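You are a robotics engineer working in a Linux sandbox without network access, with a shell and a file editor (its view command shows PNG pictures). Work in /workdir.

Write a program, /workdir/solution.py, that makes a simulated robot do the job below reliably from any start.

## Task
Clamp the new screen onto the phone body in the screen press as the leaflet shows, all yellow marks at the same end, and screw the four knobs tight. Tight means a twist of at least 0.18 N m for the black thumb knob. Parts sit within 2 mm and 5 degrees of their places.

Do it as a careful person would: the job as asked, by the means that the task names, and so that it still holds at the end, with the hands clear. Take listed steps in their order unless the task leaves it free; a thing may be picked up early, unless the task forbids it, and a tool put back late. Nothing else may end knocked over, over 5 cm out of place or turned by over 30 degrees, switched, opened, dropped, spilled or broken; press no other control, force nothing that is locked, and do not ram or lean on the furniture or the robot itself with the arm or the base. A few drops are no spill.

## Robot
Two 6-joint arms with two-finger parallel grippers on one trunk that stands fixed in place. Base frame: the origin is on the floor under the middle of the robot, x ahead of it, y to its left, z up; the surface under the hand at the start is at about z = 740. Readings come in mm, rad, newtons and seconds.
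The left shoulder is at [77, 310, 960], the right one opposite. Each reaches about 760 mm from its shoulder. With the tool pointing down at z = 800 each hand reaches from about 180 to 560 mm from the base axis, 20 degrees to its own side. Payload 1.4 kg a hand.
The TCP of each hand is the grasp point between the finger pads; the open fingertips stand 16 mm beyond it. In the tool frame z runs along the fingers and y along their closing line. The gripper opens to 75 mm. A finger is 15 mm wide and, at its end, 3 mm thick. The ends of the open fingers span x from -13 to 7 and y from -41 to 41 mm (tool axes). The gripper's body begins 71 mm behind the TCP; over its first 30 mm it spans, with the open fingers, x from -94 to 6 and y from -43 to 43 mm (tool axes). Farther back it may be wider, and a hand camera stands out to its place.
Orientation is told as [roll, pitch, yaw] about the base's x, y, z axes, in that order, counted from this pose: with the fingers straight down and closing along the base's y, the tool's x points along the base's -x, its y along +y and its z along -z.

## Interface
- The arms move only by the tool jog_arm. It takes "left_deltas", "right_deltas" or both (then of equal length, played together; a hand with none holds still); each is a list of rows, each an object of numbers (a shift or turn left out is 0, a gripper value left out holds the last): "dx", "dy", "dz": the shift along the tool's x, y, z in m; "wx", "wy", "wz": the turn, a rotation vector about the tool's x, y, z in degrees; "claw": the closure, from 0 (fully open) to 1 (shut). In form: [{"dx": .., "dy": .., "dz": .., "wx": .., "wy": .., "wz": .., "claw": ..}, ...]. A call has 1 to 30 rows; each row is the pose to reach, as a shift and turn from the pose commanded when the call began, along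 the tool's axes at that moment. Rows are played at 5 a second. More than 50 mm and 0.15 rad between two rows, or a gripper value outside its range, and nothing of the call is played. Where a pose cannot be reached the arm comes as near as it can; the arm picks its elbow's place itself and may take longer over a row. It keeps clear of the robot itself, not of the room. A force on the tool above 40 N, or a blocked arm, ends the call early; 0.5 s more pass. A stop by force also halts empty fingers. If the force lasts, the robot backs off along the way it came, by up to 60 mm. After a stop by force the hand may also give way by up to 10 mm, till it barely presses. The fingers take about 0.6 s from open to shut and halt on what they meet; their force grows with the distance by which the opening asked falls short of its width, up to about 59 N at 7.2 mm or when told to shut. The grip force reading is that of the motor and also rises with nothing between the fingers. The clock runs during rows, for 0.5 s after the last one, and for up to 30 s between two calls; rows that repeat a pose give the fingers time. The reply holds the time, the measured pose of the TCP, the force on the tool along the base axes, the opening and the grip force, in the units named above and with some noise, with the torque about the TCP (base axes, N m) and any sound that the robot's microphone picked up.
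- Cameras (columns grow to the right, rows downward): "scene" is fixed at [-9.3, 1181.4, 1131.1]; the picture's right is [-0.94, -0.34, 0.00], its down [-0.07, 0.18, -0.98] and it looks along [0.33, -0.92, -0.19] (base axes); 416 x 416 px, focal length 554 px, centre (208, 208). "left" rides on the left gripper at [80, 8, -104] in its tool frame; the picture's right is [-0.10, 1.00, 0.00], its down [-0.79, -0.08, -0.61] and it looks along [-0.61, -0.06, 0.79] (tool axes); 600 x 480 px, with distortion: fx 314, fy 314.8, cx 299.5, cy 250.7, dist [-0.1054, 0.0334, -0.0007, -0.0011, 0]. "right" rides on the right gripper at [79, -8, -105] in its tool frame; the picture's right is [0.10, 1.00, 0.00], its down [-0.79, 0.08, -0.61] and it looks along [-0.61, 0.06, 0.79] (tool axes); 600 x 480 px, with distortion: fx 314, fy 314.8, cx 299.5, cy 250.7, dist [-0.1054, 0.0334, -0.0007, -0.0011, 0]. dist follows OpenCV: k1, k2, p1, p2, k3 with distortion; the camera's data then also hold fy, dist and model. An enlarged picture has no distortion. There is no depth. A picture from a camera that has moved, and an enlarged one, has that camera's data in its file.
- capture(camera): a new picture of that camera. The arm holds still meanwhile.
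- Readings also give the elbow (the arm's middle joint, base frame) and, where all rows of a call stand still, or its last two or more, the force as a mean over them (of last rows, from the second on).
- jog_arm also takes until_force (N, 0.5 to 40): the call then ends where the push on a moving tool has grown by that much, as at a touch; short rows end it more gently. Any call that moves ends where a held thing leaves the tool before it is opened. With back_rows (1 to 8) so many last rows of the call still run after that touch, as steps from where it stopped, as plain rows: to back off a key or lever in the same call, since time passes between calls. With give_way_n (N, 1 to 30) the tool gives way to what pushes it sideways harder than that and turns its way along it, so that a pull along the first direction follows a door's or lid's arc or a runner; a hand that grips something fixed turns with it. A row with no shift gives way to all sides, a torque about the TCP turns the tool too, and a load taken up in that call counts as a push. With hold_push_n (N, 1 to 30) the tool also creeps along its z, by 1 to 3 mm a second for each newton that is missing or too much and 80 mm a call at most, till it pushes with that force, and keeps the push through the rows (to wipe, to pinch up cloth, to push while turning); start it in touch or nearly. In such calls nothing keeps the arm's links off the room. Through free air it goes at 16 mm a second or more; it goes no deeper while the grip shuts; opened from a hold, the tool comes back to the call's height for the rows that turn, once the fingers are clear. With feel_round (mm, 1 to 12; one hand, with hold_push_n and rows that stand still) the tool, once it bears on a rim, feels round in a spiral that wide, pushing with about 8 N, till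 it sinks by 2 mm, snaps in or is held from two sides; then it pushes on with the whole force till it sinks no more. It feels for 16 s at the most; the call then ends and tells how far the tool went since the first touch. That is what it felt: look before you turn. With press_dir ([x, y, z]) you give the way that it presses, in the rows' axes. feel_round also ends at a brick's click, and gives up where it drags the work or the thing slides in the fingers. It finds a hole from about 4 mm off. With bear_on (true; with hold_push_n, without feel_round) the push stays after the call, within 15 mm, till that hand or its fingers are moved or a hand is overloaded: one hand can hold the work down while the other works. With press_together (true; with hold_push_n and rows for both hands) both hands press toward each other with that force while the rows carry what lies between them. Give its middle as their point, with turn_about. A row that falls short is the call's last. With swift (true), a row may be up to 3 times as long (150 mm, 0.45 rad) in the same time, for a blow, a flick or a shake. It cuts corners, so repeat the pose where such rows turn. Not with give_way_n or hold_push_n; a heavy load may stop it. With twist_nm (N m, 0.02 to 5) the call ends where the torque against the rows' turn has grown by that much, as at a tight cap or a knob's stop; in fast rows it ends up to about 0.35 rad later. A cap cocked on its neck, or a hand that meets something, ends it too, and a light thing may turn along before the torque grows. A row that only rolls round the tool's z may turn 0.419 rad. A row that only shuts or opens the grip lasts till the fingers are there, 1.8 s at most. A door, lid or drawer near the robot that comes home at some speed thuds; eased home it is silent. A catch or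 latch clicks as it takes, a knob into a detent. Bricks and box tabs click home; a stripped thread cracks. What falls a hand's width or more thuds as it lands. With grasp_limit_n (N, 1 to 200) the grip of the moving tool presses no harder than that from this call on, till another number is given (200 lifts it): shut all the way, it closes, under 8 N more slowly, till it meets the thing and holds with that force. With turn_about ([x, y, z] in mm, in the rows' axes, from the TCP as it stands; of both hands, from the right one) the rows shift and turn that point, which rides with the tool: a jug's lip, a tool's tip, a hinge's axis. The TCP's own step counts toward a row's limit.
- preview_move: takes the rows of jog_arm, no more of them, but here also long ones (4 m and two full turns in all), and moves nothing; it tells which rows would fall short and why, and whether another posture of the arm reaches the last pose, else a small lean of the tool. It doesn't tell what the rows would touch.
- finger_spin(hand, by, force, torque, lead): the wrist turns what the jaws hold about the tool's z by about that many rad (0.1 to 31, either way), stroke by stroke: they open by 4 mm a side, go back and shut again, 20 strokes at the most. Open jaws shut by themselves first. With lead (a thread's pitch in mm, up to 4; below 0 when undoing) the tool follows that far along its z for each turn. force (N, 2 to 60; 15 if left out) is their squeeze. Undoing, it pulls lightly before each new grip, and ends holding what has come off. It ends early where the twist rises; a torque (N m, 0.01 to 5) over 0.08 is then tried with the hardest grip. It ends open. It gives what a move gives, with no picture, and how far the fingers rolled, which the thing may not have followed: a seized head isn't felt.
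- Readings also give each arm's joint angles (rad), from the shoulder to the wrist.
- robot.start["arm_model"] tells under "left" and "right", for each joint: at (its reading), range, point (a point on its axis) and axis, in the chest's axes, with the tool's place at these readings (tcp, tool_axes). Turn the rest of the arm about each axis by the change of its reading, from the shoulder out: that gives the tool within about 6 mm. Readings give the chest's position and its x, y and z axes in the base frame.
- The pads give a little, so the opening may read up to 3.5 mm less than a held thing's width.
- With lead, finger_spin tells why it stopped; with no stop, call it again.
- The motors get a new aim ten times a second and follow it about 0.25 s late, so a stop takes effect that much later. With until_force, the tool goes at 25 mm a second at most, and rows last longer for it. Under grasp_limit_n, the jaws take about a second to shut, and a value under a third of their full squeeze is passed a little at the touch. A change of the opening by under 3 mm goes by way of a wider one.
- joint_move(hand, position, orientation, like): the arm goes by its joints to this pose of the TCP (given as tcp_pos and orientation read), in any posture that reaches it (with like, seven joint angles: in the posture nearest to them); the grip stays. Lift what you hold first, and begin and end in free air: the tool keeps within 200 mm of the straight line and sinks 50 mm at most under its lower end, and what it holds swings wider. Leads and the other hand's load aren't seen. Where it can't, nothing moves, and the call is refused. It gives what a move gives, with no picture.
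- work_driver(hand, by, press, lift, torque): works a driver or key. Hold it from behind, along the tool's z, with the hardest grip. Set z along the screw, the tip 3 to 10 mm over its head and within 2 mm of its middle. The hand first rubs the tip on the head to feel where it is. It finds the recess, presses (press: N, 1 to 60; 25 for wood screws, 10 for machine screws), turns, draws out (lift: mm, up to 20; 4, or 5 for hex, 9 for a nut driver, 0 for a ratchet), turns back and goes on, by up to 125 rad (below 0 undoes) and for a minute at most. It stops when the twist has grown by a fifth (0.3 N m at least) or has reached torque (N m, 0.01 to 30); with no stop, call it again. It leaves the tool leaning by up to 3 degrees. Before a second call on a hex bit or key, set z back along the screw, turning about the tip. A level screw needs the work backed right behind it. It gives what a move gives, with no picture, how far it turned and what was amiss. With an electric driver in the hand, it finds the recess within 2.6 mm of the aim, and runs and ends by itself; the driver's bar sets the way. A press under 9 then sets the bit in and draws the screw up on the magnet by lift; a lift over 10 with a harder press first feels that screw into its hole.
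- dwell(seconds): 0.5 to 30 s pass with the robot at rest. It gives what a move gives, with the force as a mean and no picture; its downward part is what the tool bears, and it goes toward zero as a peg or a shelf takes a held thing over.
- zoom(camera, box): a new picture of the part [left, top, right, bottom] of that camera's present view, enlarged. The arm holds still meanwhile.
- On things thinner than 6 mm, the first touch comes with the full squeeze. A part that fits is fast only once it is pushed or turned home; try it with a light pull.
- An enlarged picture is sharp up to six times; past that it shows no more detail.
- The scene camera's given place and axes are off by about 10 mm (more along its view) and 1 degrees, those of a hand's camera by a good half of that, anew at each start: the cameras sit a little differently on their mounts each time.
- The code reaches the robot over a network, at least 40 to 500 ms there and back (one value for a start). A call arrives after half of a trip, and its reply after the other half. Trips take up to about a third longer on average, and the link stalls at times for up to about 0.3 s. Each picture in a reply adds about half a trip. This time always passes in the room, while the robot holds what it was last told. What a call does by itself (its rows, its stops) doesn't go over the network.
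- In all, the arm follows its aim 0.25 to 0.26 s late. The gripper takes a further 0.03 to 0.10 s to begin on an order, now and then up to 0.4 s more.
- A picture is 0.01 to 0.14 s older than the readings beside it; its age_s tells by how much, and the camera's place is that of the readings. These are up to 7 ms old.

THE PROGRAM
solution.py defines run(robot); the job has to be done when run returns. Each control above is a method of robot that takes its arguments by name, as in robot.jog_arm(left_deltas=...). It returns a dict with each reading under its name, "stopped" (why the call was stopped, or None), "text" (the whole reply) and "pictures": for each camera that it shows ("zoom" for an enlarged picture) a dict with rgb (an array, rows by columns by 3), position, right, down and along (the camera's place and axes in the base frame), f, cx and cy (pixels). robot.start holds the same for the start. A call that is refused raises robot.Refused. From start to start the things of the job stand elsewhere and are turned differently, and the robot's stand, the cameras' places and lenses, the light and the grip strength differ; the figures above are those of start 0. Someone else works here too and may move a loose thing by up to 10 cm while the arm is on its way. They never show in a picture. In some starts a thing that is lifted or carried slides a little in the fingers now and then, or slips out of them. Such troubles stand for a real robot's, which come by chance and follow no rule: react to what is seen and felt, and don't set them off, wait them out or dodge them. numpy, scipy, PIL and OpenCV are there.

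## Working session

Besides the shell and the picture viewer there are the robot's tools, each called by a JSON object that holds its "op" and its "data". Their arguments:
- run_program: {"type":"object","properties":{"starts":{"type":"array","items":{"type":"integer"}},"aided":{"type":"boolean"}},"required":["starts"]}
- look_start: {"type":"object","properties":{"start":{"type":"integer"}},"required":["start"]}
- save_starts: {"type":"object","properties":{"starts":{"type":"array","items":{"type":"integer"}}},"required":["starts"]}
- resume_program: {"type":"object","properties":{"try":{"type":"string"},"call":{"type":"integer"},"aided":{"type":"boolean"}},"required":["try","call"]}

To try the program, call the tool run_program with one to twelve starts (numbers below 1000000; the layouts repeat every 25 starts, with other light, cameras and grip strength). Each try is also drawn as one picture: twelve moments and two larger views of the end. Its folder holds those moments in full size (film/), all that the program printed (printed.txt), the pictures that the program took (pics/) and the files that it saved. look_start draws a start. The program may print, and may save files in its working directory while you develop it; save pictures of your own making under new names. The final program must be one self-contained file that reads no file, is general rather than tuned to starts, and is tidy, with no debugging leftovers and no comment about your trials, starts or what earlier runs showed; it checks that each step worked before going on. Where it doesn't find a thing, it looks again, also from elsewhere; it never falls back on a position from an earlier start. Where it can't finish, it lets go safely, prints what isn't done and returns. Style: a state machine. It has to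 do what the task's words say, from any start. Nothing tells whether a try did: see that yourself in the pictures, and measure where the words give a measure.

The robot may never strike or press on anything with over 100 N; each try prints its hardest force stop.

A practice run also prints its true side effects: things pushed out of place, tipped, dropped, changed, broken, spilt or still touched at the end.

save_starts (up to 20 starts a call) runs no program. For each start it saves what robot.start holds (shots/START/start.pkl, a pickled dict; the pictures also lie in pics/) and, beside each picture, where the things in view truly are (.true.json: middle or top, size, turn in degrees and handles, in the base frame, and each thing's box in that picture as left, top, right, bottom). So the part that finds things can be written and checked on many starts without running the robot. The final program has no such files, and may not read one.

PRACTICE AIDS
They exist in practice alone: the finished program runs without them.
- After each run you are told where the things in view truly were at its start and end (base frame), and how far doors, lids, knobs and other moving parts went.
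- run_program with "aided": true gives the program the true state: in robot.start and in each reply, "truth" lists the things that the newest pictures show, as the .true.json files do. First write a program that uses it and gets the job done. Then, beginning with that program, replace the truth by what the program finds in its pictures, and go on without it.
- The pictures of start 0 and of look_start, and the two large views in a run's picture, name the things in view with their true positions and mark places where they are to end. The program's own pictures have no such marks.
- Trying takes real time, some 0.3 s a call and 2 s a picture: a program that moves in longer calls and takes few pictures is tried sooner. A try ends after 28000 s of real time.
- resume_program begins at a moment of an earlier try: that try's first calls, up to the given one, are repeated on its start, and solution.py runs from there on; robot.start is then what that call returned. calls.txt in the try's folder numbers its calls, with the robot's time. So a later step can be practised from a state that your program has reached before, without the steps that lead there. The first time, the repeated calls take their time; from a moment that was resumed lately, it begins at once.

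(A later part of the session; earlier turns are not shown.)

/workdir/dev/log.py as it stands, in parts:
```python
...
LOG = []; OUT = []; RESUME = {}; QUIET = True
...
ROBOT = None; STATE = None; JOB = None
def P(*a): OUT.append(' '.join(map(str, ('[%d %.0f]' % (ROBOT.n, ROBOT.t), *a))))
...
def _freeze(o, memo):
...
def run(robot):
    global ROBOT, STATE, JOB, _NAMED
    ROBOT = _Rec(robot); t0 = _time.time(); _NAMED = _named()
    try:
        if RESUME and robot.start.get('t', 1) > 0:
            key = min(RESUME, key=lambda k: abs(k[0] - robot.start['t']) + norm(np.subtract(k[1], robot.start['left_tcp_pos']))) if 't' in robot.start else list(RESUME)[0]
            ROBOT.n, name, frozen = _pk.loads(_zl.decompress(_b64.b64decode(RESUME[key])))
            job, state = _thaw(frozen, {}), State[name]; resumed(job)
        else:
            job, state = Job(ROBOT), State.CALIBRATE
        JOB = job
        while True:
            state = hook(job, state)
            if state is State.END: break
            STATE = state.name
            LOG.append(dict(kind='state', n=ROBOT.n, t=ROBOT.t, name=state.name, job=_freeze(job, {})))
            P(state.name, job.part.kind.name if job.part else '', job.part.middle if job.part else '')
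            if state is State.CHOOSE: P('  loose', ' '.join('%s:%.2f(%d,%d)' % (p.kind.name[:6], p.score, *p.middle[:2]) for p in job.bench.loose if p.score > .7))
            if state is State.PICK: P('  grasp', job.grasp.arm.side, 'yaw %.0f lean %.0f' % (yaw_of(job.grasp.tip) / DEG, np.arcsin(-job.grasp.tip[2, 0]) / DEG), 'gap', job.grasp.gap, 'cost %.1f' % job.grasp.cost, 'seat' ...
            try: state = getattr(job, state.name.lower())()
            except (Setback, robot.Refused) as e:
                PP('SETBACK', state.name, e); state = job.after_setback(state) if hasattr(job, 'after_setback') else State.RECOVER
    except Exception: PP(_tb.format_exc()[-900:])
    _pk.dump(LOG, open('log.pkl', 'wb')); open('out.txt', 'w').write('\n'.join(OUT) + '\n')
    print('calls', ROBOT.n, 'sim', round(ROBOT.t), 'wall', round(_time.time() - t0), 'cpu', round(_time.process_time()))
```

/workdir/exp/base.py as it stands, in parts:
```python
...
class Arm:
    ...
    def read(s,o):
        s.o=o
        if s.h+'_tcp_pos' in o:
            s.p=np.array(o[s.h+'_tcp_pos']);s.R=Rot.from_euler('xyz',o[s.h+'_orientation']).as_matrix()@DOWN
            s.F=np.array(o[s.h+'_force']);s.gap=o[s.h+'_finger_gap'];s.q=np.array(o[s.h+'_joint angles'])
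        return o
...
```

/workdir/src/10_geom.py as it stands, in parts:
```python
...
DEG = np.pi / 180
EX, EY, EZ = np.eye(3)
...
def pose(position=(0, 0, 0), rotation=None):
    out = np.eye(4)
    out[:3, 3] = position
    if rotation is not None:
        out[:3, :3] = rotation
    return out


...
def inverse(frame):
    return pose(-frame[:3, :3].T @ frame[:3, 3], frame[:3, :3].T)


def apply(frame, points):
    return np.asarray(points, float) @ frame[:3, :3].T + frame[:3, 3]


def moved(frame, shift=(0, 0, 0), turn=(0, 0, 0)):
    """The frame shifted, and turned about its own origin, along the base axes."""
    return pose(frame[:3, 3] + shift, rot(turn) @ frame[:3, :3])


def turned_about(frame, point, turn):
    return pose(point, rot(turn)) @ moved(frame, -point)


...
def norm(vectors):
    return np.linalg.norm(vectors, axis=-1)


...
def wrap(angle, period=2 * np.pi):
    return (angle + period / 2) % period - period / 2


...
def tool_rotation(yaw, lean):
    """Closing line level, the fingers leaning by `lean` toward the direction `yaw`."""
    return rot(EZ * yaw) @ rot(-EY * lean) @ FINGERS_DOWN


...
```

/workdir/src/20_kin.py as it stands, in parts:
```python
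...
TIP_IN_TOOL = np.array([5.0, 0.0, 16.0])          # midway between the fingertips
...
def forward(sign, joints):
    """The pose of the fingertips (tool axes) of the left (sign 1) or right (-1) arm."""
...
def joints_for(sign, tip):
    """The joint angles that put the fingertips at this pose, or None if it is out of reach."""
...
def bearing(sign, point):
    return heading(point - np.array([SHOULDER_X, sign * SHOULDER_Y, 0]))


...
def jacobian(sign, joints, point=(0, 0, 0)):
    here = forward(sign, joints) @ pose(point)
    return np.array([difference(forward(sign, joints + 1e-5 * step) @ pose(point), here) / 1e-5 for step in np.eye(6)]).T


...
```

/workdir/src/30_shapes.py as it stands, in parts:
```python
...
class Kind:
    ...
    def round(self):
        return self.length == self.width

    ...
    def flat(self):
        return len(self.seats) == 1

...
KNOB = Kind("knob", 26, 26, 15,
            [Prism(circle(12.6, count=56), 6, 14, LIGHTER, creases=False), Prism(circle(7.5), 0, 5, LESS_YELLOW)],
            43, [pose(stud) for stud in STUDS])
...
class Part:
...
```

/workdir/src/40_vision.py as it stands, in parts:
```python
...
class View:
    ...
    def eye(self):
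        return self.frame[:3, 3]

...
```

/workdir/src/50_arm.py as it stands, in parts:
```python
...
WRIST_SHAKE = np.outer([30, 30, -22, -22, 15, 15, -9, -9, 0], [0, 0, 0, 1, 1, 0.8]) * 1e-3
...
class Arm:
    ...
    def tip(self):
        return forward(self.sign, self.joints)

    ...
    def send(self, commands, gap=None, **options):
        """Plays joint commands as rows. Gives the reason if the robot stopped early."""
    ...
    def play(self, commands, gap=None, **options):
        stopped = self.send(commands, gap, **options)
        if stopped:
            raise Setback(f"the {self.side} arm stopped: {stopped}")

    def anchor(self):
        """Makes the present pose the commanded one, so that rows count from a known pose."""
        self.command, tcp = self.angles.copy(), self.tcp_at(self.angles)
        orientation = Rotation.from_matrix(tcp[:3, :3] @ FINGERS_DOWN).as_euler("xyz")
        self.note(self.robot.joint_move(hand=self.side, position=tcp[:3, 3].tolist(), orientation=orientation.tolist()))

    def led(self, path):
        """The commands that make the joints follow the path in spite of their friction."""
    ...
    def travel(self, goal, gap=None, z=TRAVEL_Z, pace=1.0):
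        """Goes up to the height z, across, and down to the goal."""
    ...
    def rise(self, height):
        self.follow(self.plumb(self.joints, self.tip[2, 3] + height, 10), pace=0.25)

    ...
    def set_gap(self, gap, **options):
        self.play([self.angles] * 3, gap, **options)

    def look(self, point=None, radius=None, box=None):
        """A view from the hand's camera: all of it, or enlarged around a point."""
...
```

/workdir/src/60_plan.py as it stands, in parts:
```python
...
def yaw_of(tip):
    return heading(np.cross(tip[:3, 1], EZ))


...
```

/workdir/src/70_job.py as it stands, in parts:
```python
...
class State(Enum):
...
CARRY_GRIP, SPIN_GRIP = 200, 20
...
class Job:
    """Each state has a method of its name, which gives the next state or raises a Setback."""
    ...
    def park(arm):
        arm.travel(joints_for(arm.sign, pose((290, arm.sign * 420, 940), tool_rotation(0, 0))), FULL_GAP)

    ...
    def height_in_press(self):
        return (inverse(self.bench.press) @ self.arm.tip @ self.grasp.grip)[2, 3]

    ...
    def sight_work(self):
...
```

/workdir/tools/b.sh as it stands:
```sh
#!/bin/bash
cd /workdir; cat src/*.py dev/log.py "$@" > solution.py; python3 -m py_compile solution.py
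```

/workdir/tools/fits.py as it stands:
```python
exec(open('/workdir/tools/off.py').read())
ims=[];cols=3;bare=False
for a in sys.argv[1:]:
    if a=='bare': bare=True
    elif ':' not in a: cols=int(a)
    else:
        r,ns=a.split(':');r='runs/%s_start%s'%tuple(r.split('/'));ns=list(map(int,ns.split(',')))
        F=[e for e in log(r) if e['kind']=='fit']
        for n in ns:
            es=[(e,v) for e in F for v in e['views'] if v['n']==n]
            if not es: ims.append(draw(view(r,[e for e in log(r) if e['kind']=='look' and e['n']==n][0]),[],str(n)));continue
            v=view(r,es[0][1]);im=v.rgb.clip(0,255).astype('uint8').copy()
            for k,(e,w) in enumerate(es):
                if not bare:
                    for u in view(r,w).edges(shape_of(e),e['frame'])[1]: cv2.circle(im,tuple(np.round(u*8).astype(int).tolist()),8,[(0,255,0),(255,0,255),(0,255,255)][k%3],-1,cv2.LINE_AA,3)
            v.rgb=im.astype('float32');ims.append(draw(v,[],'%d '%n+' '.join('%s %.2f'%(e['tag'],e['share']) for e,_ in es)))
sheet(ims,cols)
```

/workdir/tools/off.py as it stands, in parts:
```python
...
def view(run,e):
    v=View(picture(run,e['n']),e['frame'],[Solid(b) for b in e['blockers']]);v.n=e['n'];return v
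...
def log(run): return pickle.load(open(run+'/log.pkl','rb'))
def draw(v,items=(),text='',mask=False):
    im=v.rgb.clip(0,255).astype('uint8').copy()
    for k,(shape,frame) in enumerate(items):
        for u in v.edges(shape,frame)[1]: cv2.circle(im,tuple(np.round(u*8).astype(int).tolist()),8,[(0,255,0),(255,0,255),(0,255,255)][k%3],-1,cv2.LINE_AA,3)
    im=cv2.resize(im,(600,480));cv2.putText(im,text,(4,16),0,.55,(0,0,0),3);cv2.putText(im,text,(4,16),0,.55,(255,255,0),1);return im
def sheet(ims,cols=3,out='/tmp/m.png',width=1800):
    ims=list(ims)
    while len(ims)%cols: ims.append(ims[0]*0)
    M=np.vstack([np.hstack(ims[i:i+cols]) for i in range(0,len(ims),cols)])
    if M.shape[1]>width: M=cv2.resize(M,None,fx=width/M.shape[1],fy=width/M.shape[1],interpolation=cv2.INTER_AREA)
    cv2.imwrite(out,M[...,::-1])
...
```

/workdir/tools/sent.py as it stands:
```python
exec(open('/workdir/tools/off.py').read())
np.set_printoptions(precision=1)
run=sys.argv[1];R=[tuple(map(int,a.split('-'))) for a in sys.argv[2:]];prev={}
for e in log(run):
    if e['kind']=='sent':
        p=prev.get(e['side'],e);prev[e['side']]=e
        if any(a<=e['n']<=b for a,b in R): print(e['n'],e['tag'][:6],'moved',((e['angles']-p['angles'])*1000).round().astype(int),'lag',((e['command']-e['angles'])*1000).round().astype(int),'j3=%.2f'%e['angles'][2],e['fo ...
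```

View /tmp/m.png

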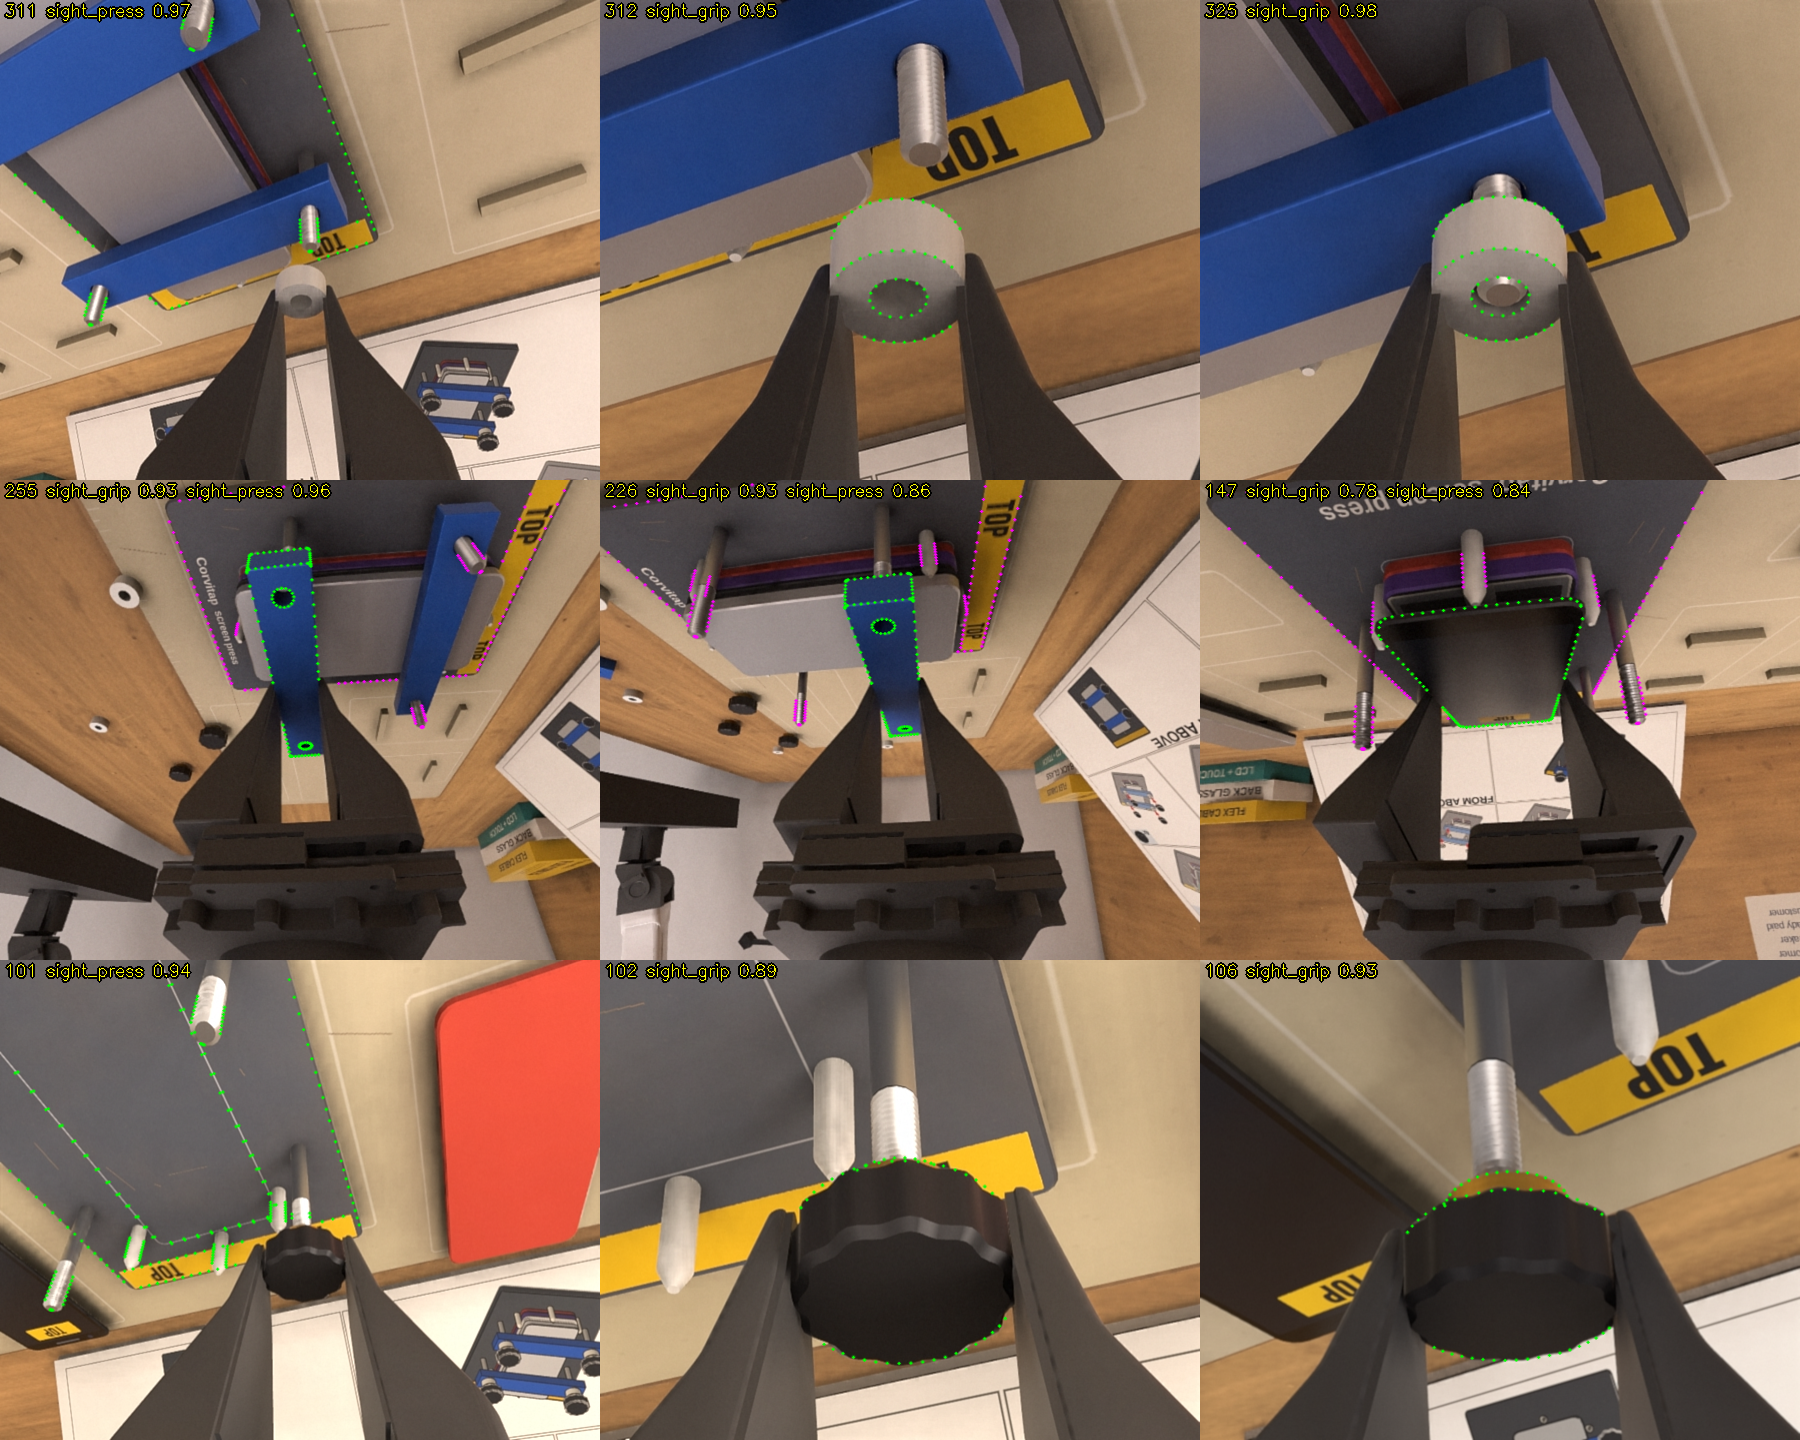

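```bash
cd /workdir && cat > tools/res.py <<'E'
# usage: res.py 012/8:102 012/6:106 -> exp/resume.py with the job states at those calls (or lists checkpoints: 012/8)
import sys,pickle,zlib,base64
R={}
for a in sys.argv[1:]:
    r,*n=a.split(':');L=pickle.load(open('/workdir/runs/%s_start%s/log.pkl'%tuple(r.split('/')),'rb'))
    S=[e for e in L if e['kind']=='state']
    if not n: print(r,' '.join('%d:%s'%(e['n'],e['name'][:4]) for e in S));continue
    n,*name=n[0].split(',');n=int(n);e=[e for e in S if e['n']<=n][-1]
    o=[c for c in L if c['kind']=='call' and c['n']<=n and 't' in c['o']][-1]['o']
    R[(o['t'],tuple(o['left_tcp_pos']))]=base64.b64encode(zlib.compress(pickle.dumps((n,name[0] if name else e['name'],e['job'])))).decode();print(a,e['name'],e['n'],o['t'])
if R: open('/workdir/exp/resume.py','w').write('RESUME = %r\n'%R)
E
python3 - <<'E'
s=open('/workdir/dev/log.py').read()
s=s.replace('''            state = hook(job, state)
            if state is State.END: break
            STATE = state.name
            LOG.append(dict(kind='state', n=ROBOT.n, t=ROBOT.t, name=state.name, job=_freeze(job, {})))
''','''            LOG.append(dict(kind='state', n=ROBOT.n, t=ROBOT.t, name=state.name, job=_freeze(job, {})))
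            state = hook(job, state)
            if state is State.END: break
            STATE = state.name
''')
s=s.replace('''            key = min(RESUME, key=lambda k: abs(k[0] - robot.start['t']) + norm(np.subtract(k[1], robot.start['left_tcp_pos']))) if 't' in robot.start else list(RESUME)[0]
            ROBOT.n, name, frozen = _pk.loads(_zl.decompress(_b64.b64decode(RESUME[key])))
''','''            st = robot.start if 'left_tcp_pos' in robot.start else ROBOT.dwell(seconds=0.5)
            key = min(RESUME, key=lambda k: abs(k[0] - st['t']) + norm(np.subtract(k[1], st['left_tcp_pos'])))
            n, name, frozen = _pk.loads(_zl.decompress(_b64.b64decode(RESUME[key]))); ROBOT.n += n; ROBOT.n0 = n
''')
open('/workdir/dev/log.py','w').write(s)
# add end-of-run checkpoints to the 012 logs
import pickle,numpy as np
for st,name in ((8,'SCREW'),(6,'SCREW'),(0,'VERIFY')):
    f=f'/workdir/runs/012_start{st}/log.pkl';L=pickle.load(open(f,'rb'))
    e=[e for e in L if e['kind']=='state'][-1];sent=[x for x in L if x['kind']=='sent'][-1];n=max(x['n'] for x in L)
    pf=[x for x in L if x['kind']=='fit' and x['shape']=='press'][-1]
    def patch(t):
        if t[0]=='O':
            d=dict(t[3])
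            if t[2]=='Arm' and d['side'][1]=='left': d.update({k:('V',sent[k]) for k in('angles','command','gap')})
            if t[2]=='Bench': d['press']=('V',pf['frame'])
            return t[:3]+([(k,patch(v)) for k,v in d.items()],)
        if t[0]=='L': return t[:2]+([patch(v) for v in t[2]],)
        return t
    if e['n']!=n: L.append(dict(e,n=n,name=name,job=patch(e['job'])));pickle.dump(L,open(f,'wb'))
E
python3 tools/res.py 012/8:102 012/6:106 012/0:330; tail -3 runs/012_start8/calls.txt | cut -c1-200
cat > exp/e8.py <<'E'
_sw = Job.sight_work
def _sw2(s):
    _sw(s); f = inverse(s.bench.press) @ s.arm.tip @ s.grasp.grip
    P('   REL', f[:3, 3] - s.grasp.seat[:3, 3], 'axis', f[:2, 2] / DEG, 'grip', s.grasp.grip[:3, 3])
Job.sight_work = _sw2
def knob_truth():
    T = ROBOT.last.get('truth') or []
    T = T['things'] if isinstance(T, dict) else T
    return [{k: v for k, v in t.items() if k not in ('name', 'size', 'box', 'foot_top_z')} for t in T if 'knob' in t['name'] and t['centre'][2] > 790 or 'base' in t['name'] and (t['yaw'] != -90 or t['centre'][0] != 538)]
def resumed(job):
    global LEAFLET
    LEAFLET = (KNOB,)
    if ROBOT.n0 == 330: KNOB.seats = [KNOB.seats[1]] * 2
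def hook(job, state): return state
def screw(s):
    arm, bench = s.arm, s.bench
    seat = moved(s.grasp.seat, EZ * KNOB.seat_z); c = apply(bench.press, seat[:3, 3])
    def rep(tag): P(tag, 'yawlag %.1f' % (wrap(yaw_of(arm.tip) - yaw_of(forward(1, arm.command + arm.offsets))) / DEG), 'lag', ((arm.command - arm.angles) * 1000).round().astype(int), 'tip', arm.tip[:3, 3] - c, 'F', arm.force, 'T', arm.torque.tolist(), 'gap', arm.gap, ROBOT.last['left_grip_force'], knob_truth())
    if s.height_in_press() > 49.3:
        down = (arm.tip[:3, :3].T @ -EZ).tolist()
        arm.send([arm.command] * 3, hold_push_n=6, feel_round=4, press_dir=down); arm.anchor(); rep('feel'); s.sight_work()
    path = []
    for a in np.arange(5, 70, 5) * DEG:
        j = joints_for(1, moved(turned_about(arm.tip, c, -EZ * a), -6 * EZ))
        if j is None: break
        path.append(j)
    cm = arm.led(path); arm.play(cm + cm[-1:], 0, grasp_limit_n=SPIN_GRIP); rep('first %d' % (5 * len(path)))
    arm.set_gap(42); arm.look(c + 10 * EZ, 28); rep('open') if 0 else None
    stroke = bench.stroke(arm, Part(KNOB, seat)); P('stroke', 5 * len(stroke) - 5)
    arm.rise(30); arm.travel(stroke[0], 42, z=arm.tip[2, 3], pace=.6); rep('start')
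    high = 0
    for k in range(36):
        cm = arm.led(stroke[1:]); arm.play([arm.command] * 5 + cm + cm[-1:], 0); rep('turn %d' % k)
        high += abs(arm.command - arm.angles)[5] > 0.03
        if k % 6 == 0 or high: arm.look(c + 10 * EZ, 28)
        if high >= 3: break
        cm = arm.led(stroke[-2::-1]); arm.play([arm.angles] * 3 + cm + [cm[-1], stroke[0] - arm.offsets], 42)
    arm.set_gap(42); arm.rise(40); arm.look(c + 10 * EZ, 28)
    return State.END
Job.screw = screw
E
tools/b.sh exp/resume.py exp/e8.py
```

```text
012/8:102 SCREW 102 194.3
012/6:106 SCREW 106 243.2
012/0:330 VERIFY 330 681.1
100 194.3 s jog_arm
101 194.5 s zoom
102 194.7 s zoom
```

{"op": "resume_program", "data": {"try": "012_start0", "call": 330, "aided": true}}

```text
start 0: the program ran to its end; ended at 953 s after 85 calls; force stops 0; side effects: press base is still touched; picture: runs/013_start0/film.png
truly, at the start (base frame, mm): red silicone pad middle [600.0, 230.0, 757.0], turned -90.0 degrees; purple phone body middle [600.0, 328.0, 758.0], turned -90.0 degrees; new black screen middle [600.0, -30.0, 756.0], turned -90.0 degrees; padded press plate middle [600.0, -128.0, 760.0], turned -90.0 degrees; blue clamp bar middle [493.0, 280.0, 753.0], turned -90.0 degrees; blue clamp bar middle [296.0, 83.0, 745.0], turned -54.0 degrees; white nylon collar middle [301.0, -11.0, 744.0], turned -95.0 degrees; white nylon collar middle [407.0, 119.0, 752.0], turned -56.0 degrees; white nylon collar middle [348.0, -232.0, 744.0], turned -14.0 degrees; white nylon collar middle [528.0, -207.0, 752.0], turned 16.0 degrees; black thumb knob middle [413.0, -25.0, 755.0], turned -57.0 degrees; black thumb knob middle [344.0, -107.0, 747.0], turned 2.0 degrees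; black thumb knob middle [404.0, -147.0, 755.0], turned -119.0 degrees; black thumb knob middle [417.0, -302.0, 747.0], turned -112.0 degrees; screen press base middle [538.0, 100.0, 779.0], turned -90.0 degrees; beige work board middle [538.0, 100.0, 747.0], turned -90.0 degrees
truly, at the end (base frame, mm): red silicone pad middle [538.0, 100.0, 762.0], turned -90.0 degrees; purple phone body middle [538.0, 100.0, 768.0], turned -90.0 degrees; new black screen middle [538.0, 100.0, 773.0], turned -90.0 degrees; padded press plate middle [538.0, 100.0, 779.0], turned 90.0 degrees; blue clamp bar middle [571.0, 100.0, 789.0], turned -90.0 degrees; blue clamp bar middle [504.0, 99.0, 789.0], turned -90.0 degrees; white nylon collar middle [301.0, -11.0, 744.0], turned -95.0 degrees; white nylon collar middle [407.0, 119.0, 752.0], turned -56.0 degrees; white nylon collar middle [348.0, -232.0, 744.0], turned -14.0 degrees; white nylon collar middle [571.0, 148.0, 798.0], turned 110.0 degrees; black thumb knob middle [413.0, -25.0, 755.0], turned -57.0 degrees; black thumb knob middle [591.0, 102.0, 797.0], turned 50.0 degrees; black thumb knob middle [404.0, -147.0, 755.0], turned -119.0 degrees; black thumb knob middle [417.0, -302.0, 747.0], turned -112.0 degrees; screen press base middle [538.0, 100.0, 779.0], turned -90.0 degrees; beige work board middle [538.0, 100.0, 747.0], turned -90.0 degrees
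[415 952] SETBACK SCREW the left arm stopped: stopped in row 24 (left hand): the held thing left the tool; the commanded pose is now the measured one
calls 415 sim 952 wall 331 cpu 5
```

```bash
cd /workdir; sed -n '/INSERT/,$p' runs/013_start0/out.txt | grep -v "fit sight" | cut -c1-260; cat > /tmp/v3.py <<'E'
exec(open('tools/off.py').read())
run=sys.argv[1];E=[e for e in log(run) if e['kind']=='look'][-int(sys.argv[2]):]
sheet([draw(view(run,e),[],str(e['n'])) for e in E],int(sys.argv[3]) if len(sys.argv)>3 else 3)
E
python3 /tmp/v3.py runs/013_start0 6
```

```text
[353 731] INSERT knob [ 330.9 -108.4  751.1]
[356 737]    REL [ 0.1  0.4 65. ] axis [-2.1  0. ] grip [-0.1 -0.4 -0.5]
[362 748]    REL [ 1.8  0.3 58.7] axis [-2.5 -0.2] grip [-0.  -0.4 -0.5]
[367 761]     swing tip [561.5 150.8 808.6] lag [-0. 37. -3.  1. -0. -0.] F [-8.   2.8  2.3] gap 23.9
[369 761]    REL [ 1.7  0.6 51.4] axis [-2.7 -0.4] grip [-0.5 -0.3 -0. ]
[369 761] SCREW knob [ 330.9 -108.4  751.1]
[370 779]    TEXT ['the left tool went since the first touch: [0.3, -0.3, 0.2]']
[371 780] feel yawlag 0.1 lag [-1  3  0  0 -3 -1] tip [ 2.4  0.6 10.1] F [ 0.  -0.1  2.8] T [0.06, 0.05, 0.02] gap 23.9 59.3 [{'centre': [574.0, 147.0, 818.0], 'yaw': 48.0, 'tilt': 4}]
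[373 780]    REL [ 3.   0.  51.4] axis [-5.7 -0.1] grip [-0.5 -0.3  0.1]
[374 785] first 65 yawlag 0.8 lag [  5  31  -6   4 -13  19] tip [ 1.  -4.4  9.3] F [-8.7  1.4  0.4] T [0.07, 0.0, 0.04] gap 24.4 20.4 [{'centre': [572.0, 141.0, 818.0], 'yaw': -17.0, 'tilt': 4}]
[375 786]     set_gap tip [560.8 144.5 808.1] lag [ 1. -6.  7. -7.  1. -8.] F [ 1.7 -0.8  0.5] gap 42.3
[376 786] stroke 135
[379 798] start yawlag 0.3 lag [ -3  -2   4 -10   1   2] tip [-0.8  1.4  4.2] F [2.5 0.4 0.9] T [0.0, 0.09, 0.0] gap 42.3 0.1 [{'centre': [588.0, 102.0, 798.0], 'yaw': 51.0, 'tilt': 138}]
[381 808] turn 0 yawlag 1.0 lag [  3  30 -35  33 -22  20] tip [0.2 0.6 0.9] F [-8.7  2.6  0.2] T [0.02, 0.07, 0.06] gap 5.5 19.0 [{'centre': [588.0, 102.0, 798.0], 'yaw': 53.0, 'tilt': 138}]
[386 827] turn 1 yawlag 0.7 lag [  2  37 -38  49 -14  13] tip [ 4.8 -1.4  4.2] F [-5.8  1.   0.9] T [0.03, -0.05, 0.09] gap 0.0 21.7 [{'centre': [590.0, 102.0, 797.0], 'yaw': 51.0, 'tilt': 147}]
[390 845] turn 2 yawlag 0.8 lag [  3  37 -39  33 -17  15] tip [0.2 0.  3.4] F [-7.8  1.7 -1. ] T [0.04, -0.03, 0.03] gap 14.1 16.6 [{'centre': [590.0, 101.0, 797.0], 'yaw': 50.0, 'tilt': 148}]
[394 863] turn 3 yawlag 1.1 lag [  2  27 -23  23 -21  21] tip [0.5 0.7 2.4] F [-8.6  2.2 -0.6] T [0.01, -0.03, 0.07] gap 5.5 19.0 [{'centre': [590.0, 102.0, 797.0], 'yaw': 50.0, 'tilt': 148}]
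[398 881] turn 4 yawlag 1.0 lag [  3  31 -33  29 -24  19] tip [0.1 1.3 2.1] F [-8.3  1.7 -0.5] T [0.08, -0.07, 0.05] gap 13.9 15.8 [{'centre': [591.0, 102.0, 797.0], 'yaw': 50.0, 'tilt': 149}]
[402 899] turn 5 yawlag 0.9 lag [  1  30 -20  19 -16  15] tip [0.7 0.3 4.9] F [-8.9  2.5 -1.2] T [0.09, -0.04, 0.08] gap 5.3 18.6 [{'centre': [591.0, 102.0, 797.0], 'yaw': 50.0, 'tilt': 149}]
[406 918] turn 6 yawlag 1.2 lag [  2  25 -13  16 -18  22] tip [0.7 0.1 3.9] F [-10.1   1.9   0.5] T [0.07, -0.06, 0.1] gap 5.5 17.4 [{'centre': [591.0, 102.0, 797.0], 'yaw': 50.0, 'tilt': 150}]
[411 936] turn 7 yawlag 1.2 lag [  1  24 -18  23 -17  21] tip [1.1 0.5 2.2] F [-2.2 -0.1  1.5] T [0.02, 0.02, 0.11] gap 5.3 22.4 [{'centre': [591.0, 102.0, 797.0], 'yaw': 50.0, 'tilt': 150}]
[414 952]    STOP stopped in row 24 (left hand): the held thing left the tool; the commanded pose is now the measured one
[414 952]    TEXT ['stopped in row 24 (left hand): the held thing left the tool; the commanded pose is now the measured one']
[415 952] SETBACK SCREW the left arm stopped: stopped in row 24 (left hand): the held thing left the tool; the commanded pose is now the measured one
[415 952] RECOVER knob [ 330.9 -108.4  751.1]
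```

View /tmp/m.png

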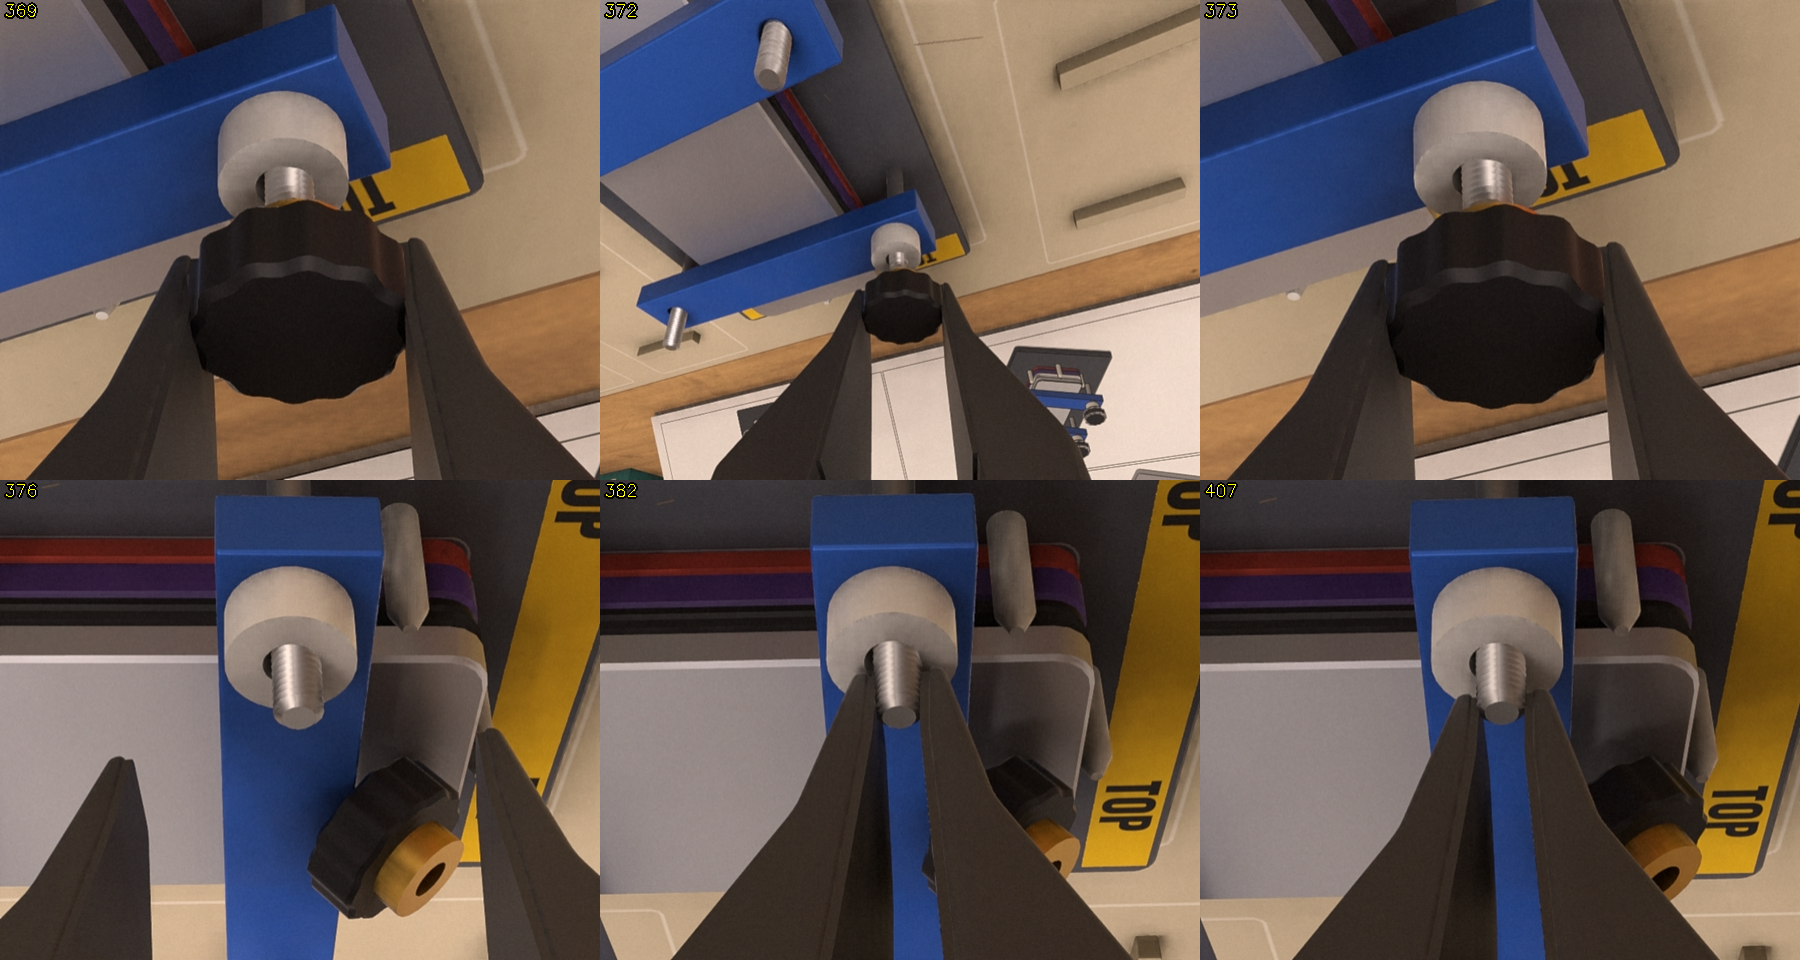

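```bash
cd /workdir
python3 - <<'E'
s=open('/workdir/tools/sent.py').read()
s=s.replace(",e['force'])",",'tau',tau(e).round(2).tolist())").replace("run=sys.argv[1]","""def tau(e):
    sg=1 if e['side']=='left' else -1;J=jacobian(sg,e['angles'],-TIP_IN_TOOL)
    return -(J[:3].T@e['force']/1000+J[3:].T@e['torque'])
run=sys.argv[1]""")
open('/workdir/tools/sent.py','w').write(s)
E
python3 tools/sent.py runs/012_start0 131-136 214-229 245-266
```

```text
131 follow moved [-1018  1177 -1179  -625   374  -917] lag [  6   7   7 -12   0   3] j3=0.62 tau [-0.38, -0.54, -1.47, -1.59, -0.26, -0.21]
133 aim moved [ -1   1   9 -18  17   5] lag [  1  -2 -16   4   2  -1] j3=0.63 tau [-0.49, -0.34, -0.16, -0.02, -0.11, -0.05]
134 swing moved [ -1  26  29 -12  -2  -1] lag [  1  36 -29  12   2   1] j3=0.66 tau [-0.52, -1.24, -2.21, -2.05, -0.31, -0.23]
136 set_ga moved [ -1   6 -15   5   0   0] lag [ 1 -4 12 -5  0  2] j3=0.64 tau [0.42, 2.71, 2.69, 1.84, 0.3, 0.21]
214 follow moved [-357  344 -788  200   17 -416] lag [ -1 -13   3 -16  -7   0] j3=0.75 tau [-0.18, 0.44, 1.14, 1.16, -0.08, -0.2]
216 aim moved [ -1  -1  20 -13 -10  -1] lag [ -2   3 -24   4  -5   0] j3=0.77 tau [-0.63, 0.33, 0.6, 0.55, -0.2, -0.11]
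217 aim moved [ 1  6  3 -3 -6  4] lag [-1 -6 -3 -9 -6 -4] j3=0.78 tau [-1.0, 1.04, 1.78, 1.56, -0.29, -0.26]
218 aim moved [  0  -2   5 -10  -5  -3] lag [ 0  2 -5 -7 -4 -2] j3=0.78 tau [0.37, -0.55, -0.35, -0.1, 0.04, -0.01]
219 aim moved [ 0  1 -2 -2 -1 -1] lag [  0  -1   2 -11  -4  -1] j3=0.78 tau [0.16, 0.78, 1.02, 0.77, 0.11, -0.09]
221 aim moved [-2  2 -2  9 12  3] lag [-1  1 -3 -8 -4 -2] j3=0.78 tau [-0.8, 0.47, 1.09, 1.05, -0.26, -0.18]
222 aim moved [ 1  0 -5 -4 -7 -3] lag [ -1   0   5 -10  -3   1] j3=0.77 tau [-0.52, 0.79, 1.35, 1.19, -0.12, -0.19]
223 aim moved [  0  -2   9 -11  -2   1] lag [ 0  2 -9  1 -6  2] j3=0.78 tau [-0.02, 0.12, 0.57, 0.63, -0.04, -0.13]
224 aim moved [ 1  3 -2  2 -4  5] lag [-1 -3  2 -4 -3 -3] j3=0.78 tau [0.34, 1.22, 1.75, 1.41, 0.08, -0.2]
225 swing moved [ 0  6  9 -9 -2  0] lag [ 0 31 -9  9  2  0] j3=0.79 tau [0.54, 0.13, -0.64, -0.9, 0.21, 0.25]
227 lower moved [ -1  14  68 -84  -8  -1] lag [ -3  36   6 -14  10  -2] j3=0.86 tau [-0.2, 0.9, -0.42, -1.07, 0.0, 0.23]
229 set_ga moved [ 1 -4 -2  6 -2 -1] lag [-4  6 -2 -4  5 -1] j3=0.85 tau [0.65, -0.93, -1.84, -1.62, 0.18, 0.29]
245 follow moved [  358   537 -1080   694  -229   985] lag [  3   1 -12  -2  -2   6] j3=1.19 tau [0.43, -0.35, -0.77, -0.63, 0.15, 0.11]
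247 aim moved [-4  1 -2 13 11 -3] lag [ 1  2 -2 -8 -2  1] j3=1.18 tau [0.12, -0.08, -0.24, -0.23, 0.04, 0.06]
248 aim moved [  1   0   1 -10   0   2] lag [-1  0 -1 -4  1 -2] j3=1.19 tau [-0.22, -0.31, -0.43, -0.27, -0.11, 0.02]
250 aim moved [-1  0 -1  8 -3 -3] lag [-2  3 -4 -5  2  1] j3=1.18 tau [0.29, -0.27, -0.41, -0.28, 0.1, 0.03]
251 aim moved [  1   0   1 -10  -2   4] lag [-1  0 -1  0  0 -1] j3=1.19 tau [-0.03, 0.26, 0.06, -0.07, 0.01, -0.01]
252 aim moved [-1  0  0  6 -2 -3] lag [ 1  0  0 -5 -2  2] j3=1.18 tau [-0.05, -0.12, 0.14, 0.22, -0.03, -0.05]
253 aim moved [ 2  0  1 -2 -2  2] lag [-2  0 -1 -5  0  1] j3=1.19 tau [0.03, 0.5, 1.03, 0.8, -0.02, -0.12]
254 swing moved [ 0 31  2  6 -1  1] lag [ 0 35 -2 -6  1 -1] j3=1.19 tau [0.07, 0.36, -1.38, -1.58, 0.13, 0.25]
256 lower moved [ -2  -3  17 -24  -4  -2] lag [ -1  71  46 -80   7  -1] j3=1.20 tau [-0.06, 7.63, 4.42, 0.36, 0.03, -0.08]
258 follow moved [  0   0 -37  48   5  -1] lag [ -3 -11   6  -5  -2  -1] j3=1.17 tau [0.05, 0.42, 1.34, 1.16, 0.04, -0.19]
260 aim moved [  0   0   5 -10   4   1] lag [-3  4 -8 -4 -1 -2] j3=1.17 tau [-0.11, -0.76, -0.83, -0.44, -0.07, 0.05]
261 aim moved [  0   1  -1 -14 -10  -4] lag [ 0 -1  1  2  1  3] j3=1.17 tau [0.17, 0.42, 0.6, 0.39, 0.1, -0.05]
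262 aim moved [ 0 -1  1  7  3  4] lag [ 0  1 -1 -3 -2  1] j3=1.17 tau [0.21, -0.26, -0.4, -0.26, 0.05, 0.04]
263 aim moved [ 1  0  0 -4 -4  3] lag [-1  0  0 -1  2 -2] j3=1.17 tau [0.59, -0.02, -0.16, -0.15, 0.18, -0.0]
264 swing moved [ 1 11  3 -3  0  0] lag [-1 33 -3  3  0  0] j3=1.18 tau [-0.54, 0.64, -0.06, -0.42, -0.12, 0.07]
266 lower moved [ -1  32  50 -80   3  -1] lag [ -2  34  12 -20  -1  -1] j3=1.23 tau [0.09, 2.59, 1.45, 0.1, 0.03, -0.0]
```

```bash
cd /workdir && cat > exp/e9.py <<'E'
def hook(job, state):
    a = job.left; a.anchor(); job.right.anchor(); job.park(job.right)
    x = round(ROBOT.start['left_tcp_pos'][0]); rng = np.random.default_rng(x)
    p, lean = {269: ((571, 147, 835), 19), 340: ((571, 147, 835), 28), 260: ((571, 53, 835), 30), 259: ((571, 53, 835), 30), 278: ((505, 147, 835), 18), 279: ((505, 147, 835), 18)}[x]
    p = np.array(p, float); j0 = joints_for(1, pose(p, tool_rotation(bearing(1, p), lean * DEG)))
    a.travel(j0, 20, z=900); R = []
    def do(tag, cmds, target):
        before = a.angles.copy(); a.play(cmds); R.append((tag, before, np.array(target), a.angles.copy()))
    W = np.array([0, 0, 0, 1, 1, .8]) * 1e-3; J2 = np.eye(6)[1] * 1e-3
    for rep in range(7):
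        def tg(): return np.r_[a.angles[:3], j0[3:] + rng.uniform(-8, 8, 3) * 1e-3]
        t = tg(); do('w1', t + WRIST_SHAKE, t)
        do('hold', [a.angles] * 5, a.angles)
        t = tg(); do('w2', t + np.outer([15, 28, 28, 0, -21, -21, 0, 16, 16, -12, -12, 8, 8, -4, 0, 0], W), t)
        do('keep', [a.command] * 5, a.angles)
        t = tg(); do('w3+', t + np.outer([-15, -30, -36, -36, -15, 0, 4, 8, 12, 12, 0], W), t)
        t = tg(); do('w3-', t - np.outer([-15, -30, -36, -36, -15, 0, 4, 8, 12, 12, 0], W), t)
        q = a.angles; do('dn1', q + np.outer([26, 32, 38, 44, 50, 50], J2), q + 24 * J2)
        q = a.angles; do('up1', q - np.outer([26, 32, 38, 44, 50, 50], J2), q - 24 * J2)
        t = tg(); do('w4', t + np.outer([40, -40, 34, -30, 26, -22, 18, -14, 10, -6, 0], W), t)
        q = a.angles; do('dn2', q + np.outer([6, 12, 18, 24, 30, 35, 40, 45, 50, 50], J2), q + 24 * J2)
        q = a.angles; do('up2', q - np.outer([6, 12, 18, 24, 30, 35, 40, 45, 50, 50], J2), q - 24 * J2)
        t = j0 + rng.uniform(-5, 5, 6) * 1e-3; do('all', t + np.outer((.5, 1, -.85, .7, -.58, .46, -.35, .25, -.15, 0, 0), np.array([10, 45, -35, 25, 20, 20]) * 1e-3), t)
    LOG.append(dict(kind='id', R=R, j0=j0))
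    return State.END
E
tools/b.sh exp/e9.py
```

```text
(no output)
```

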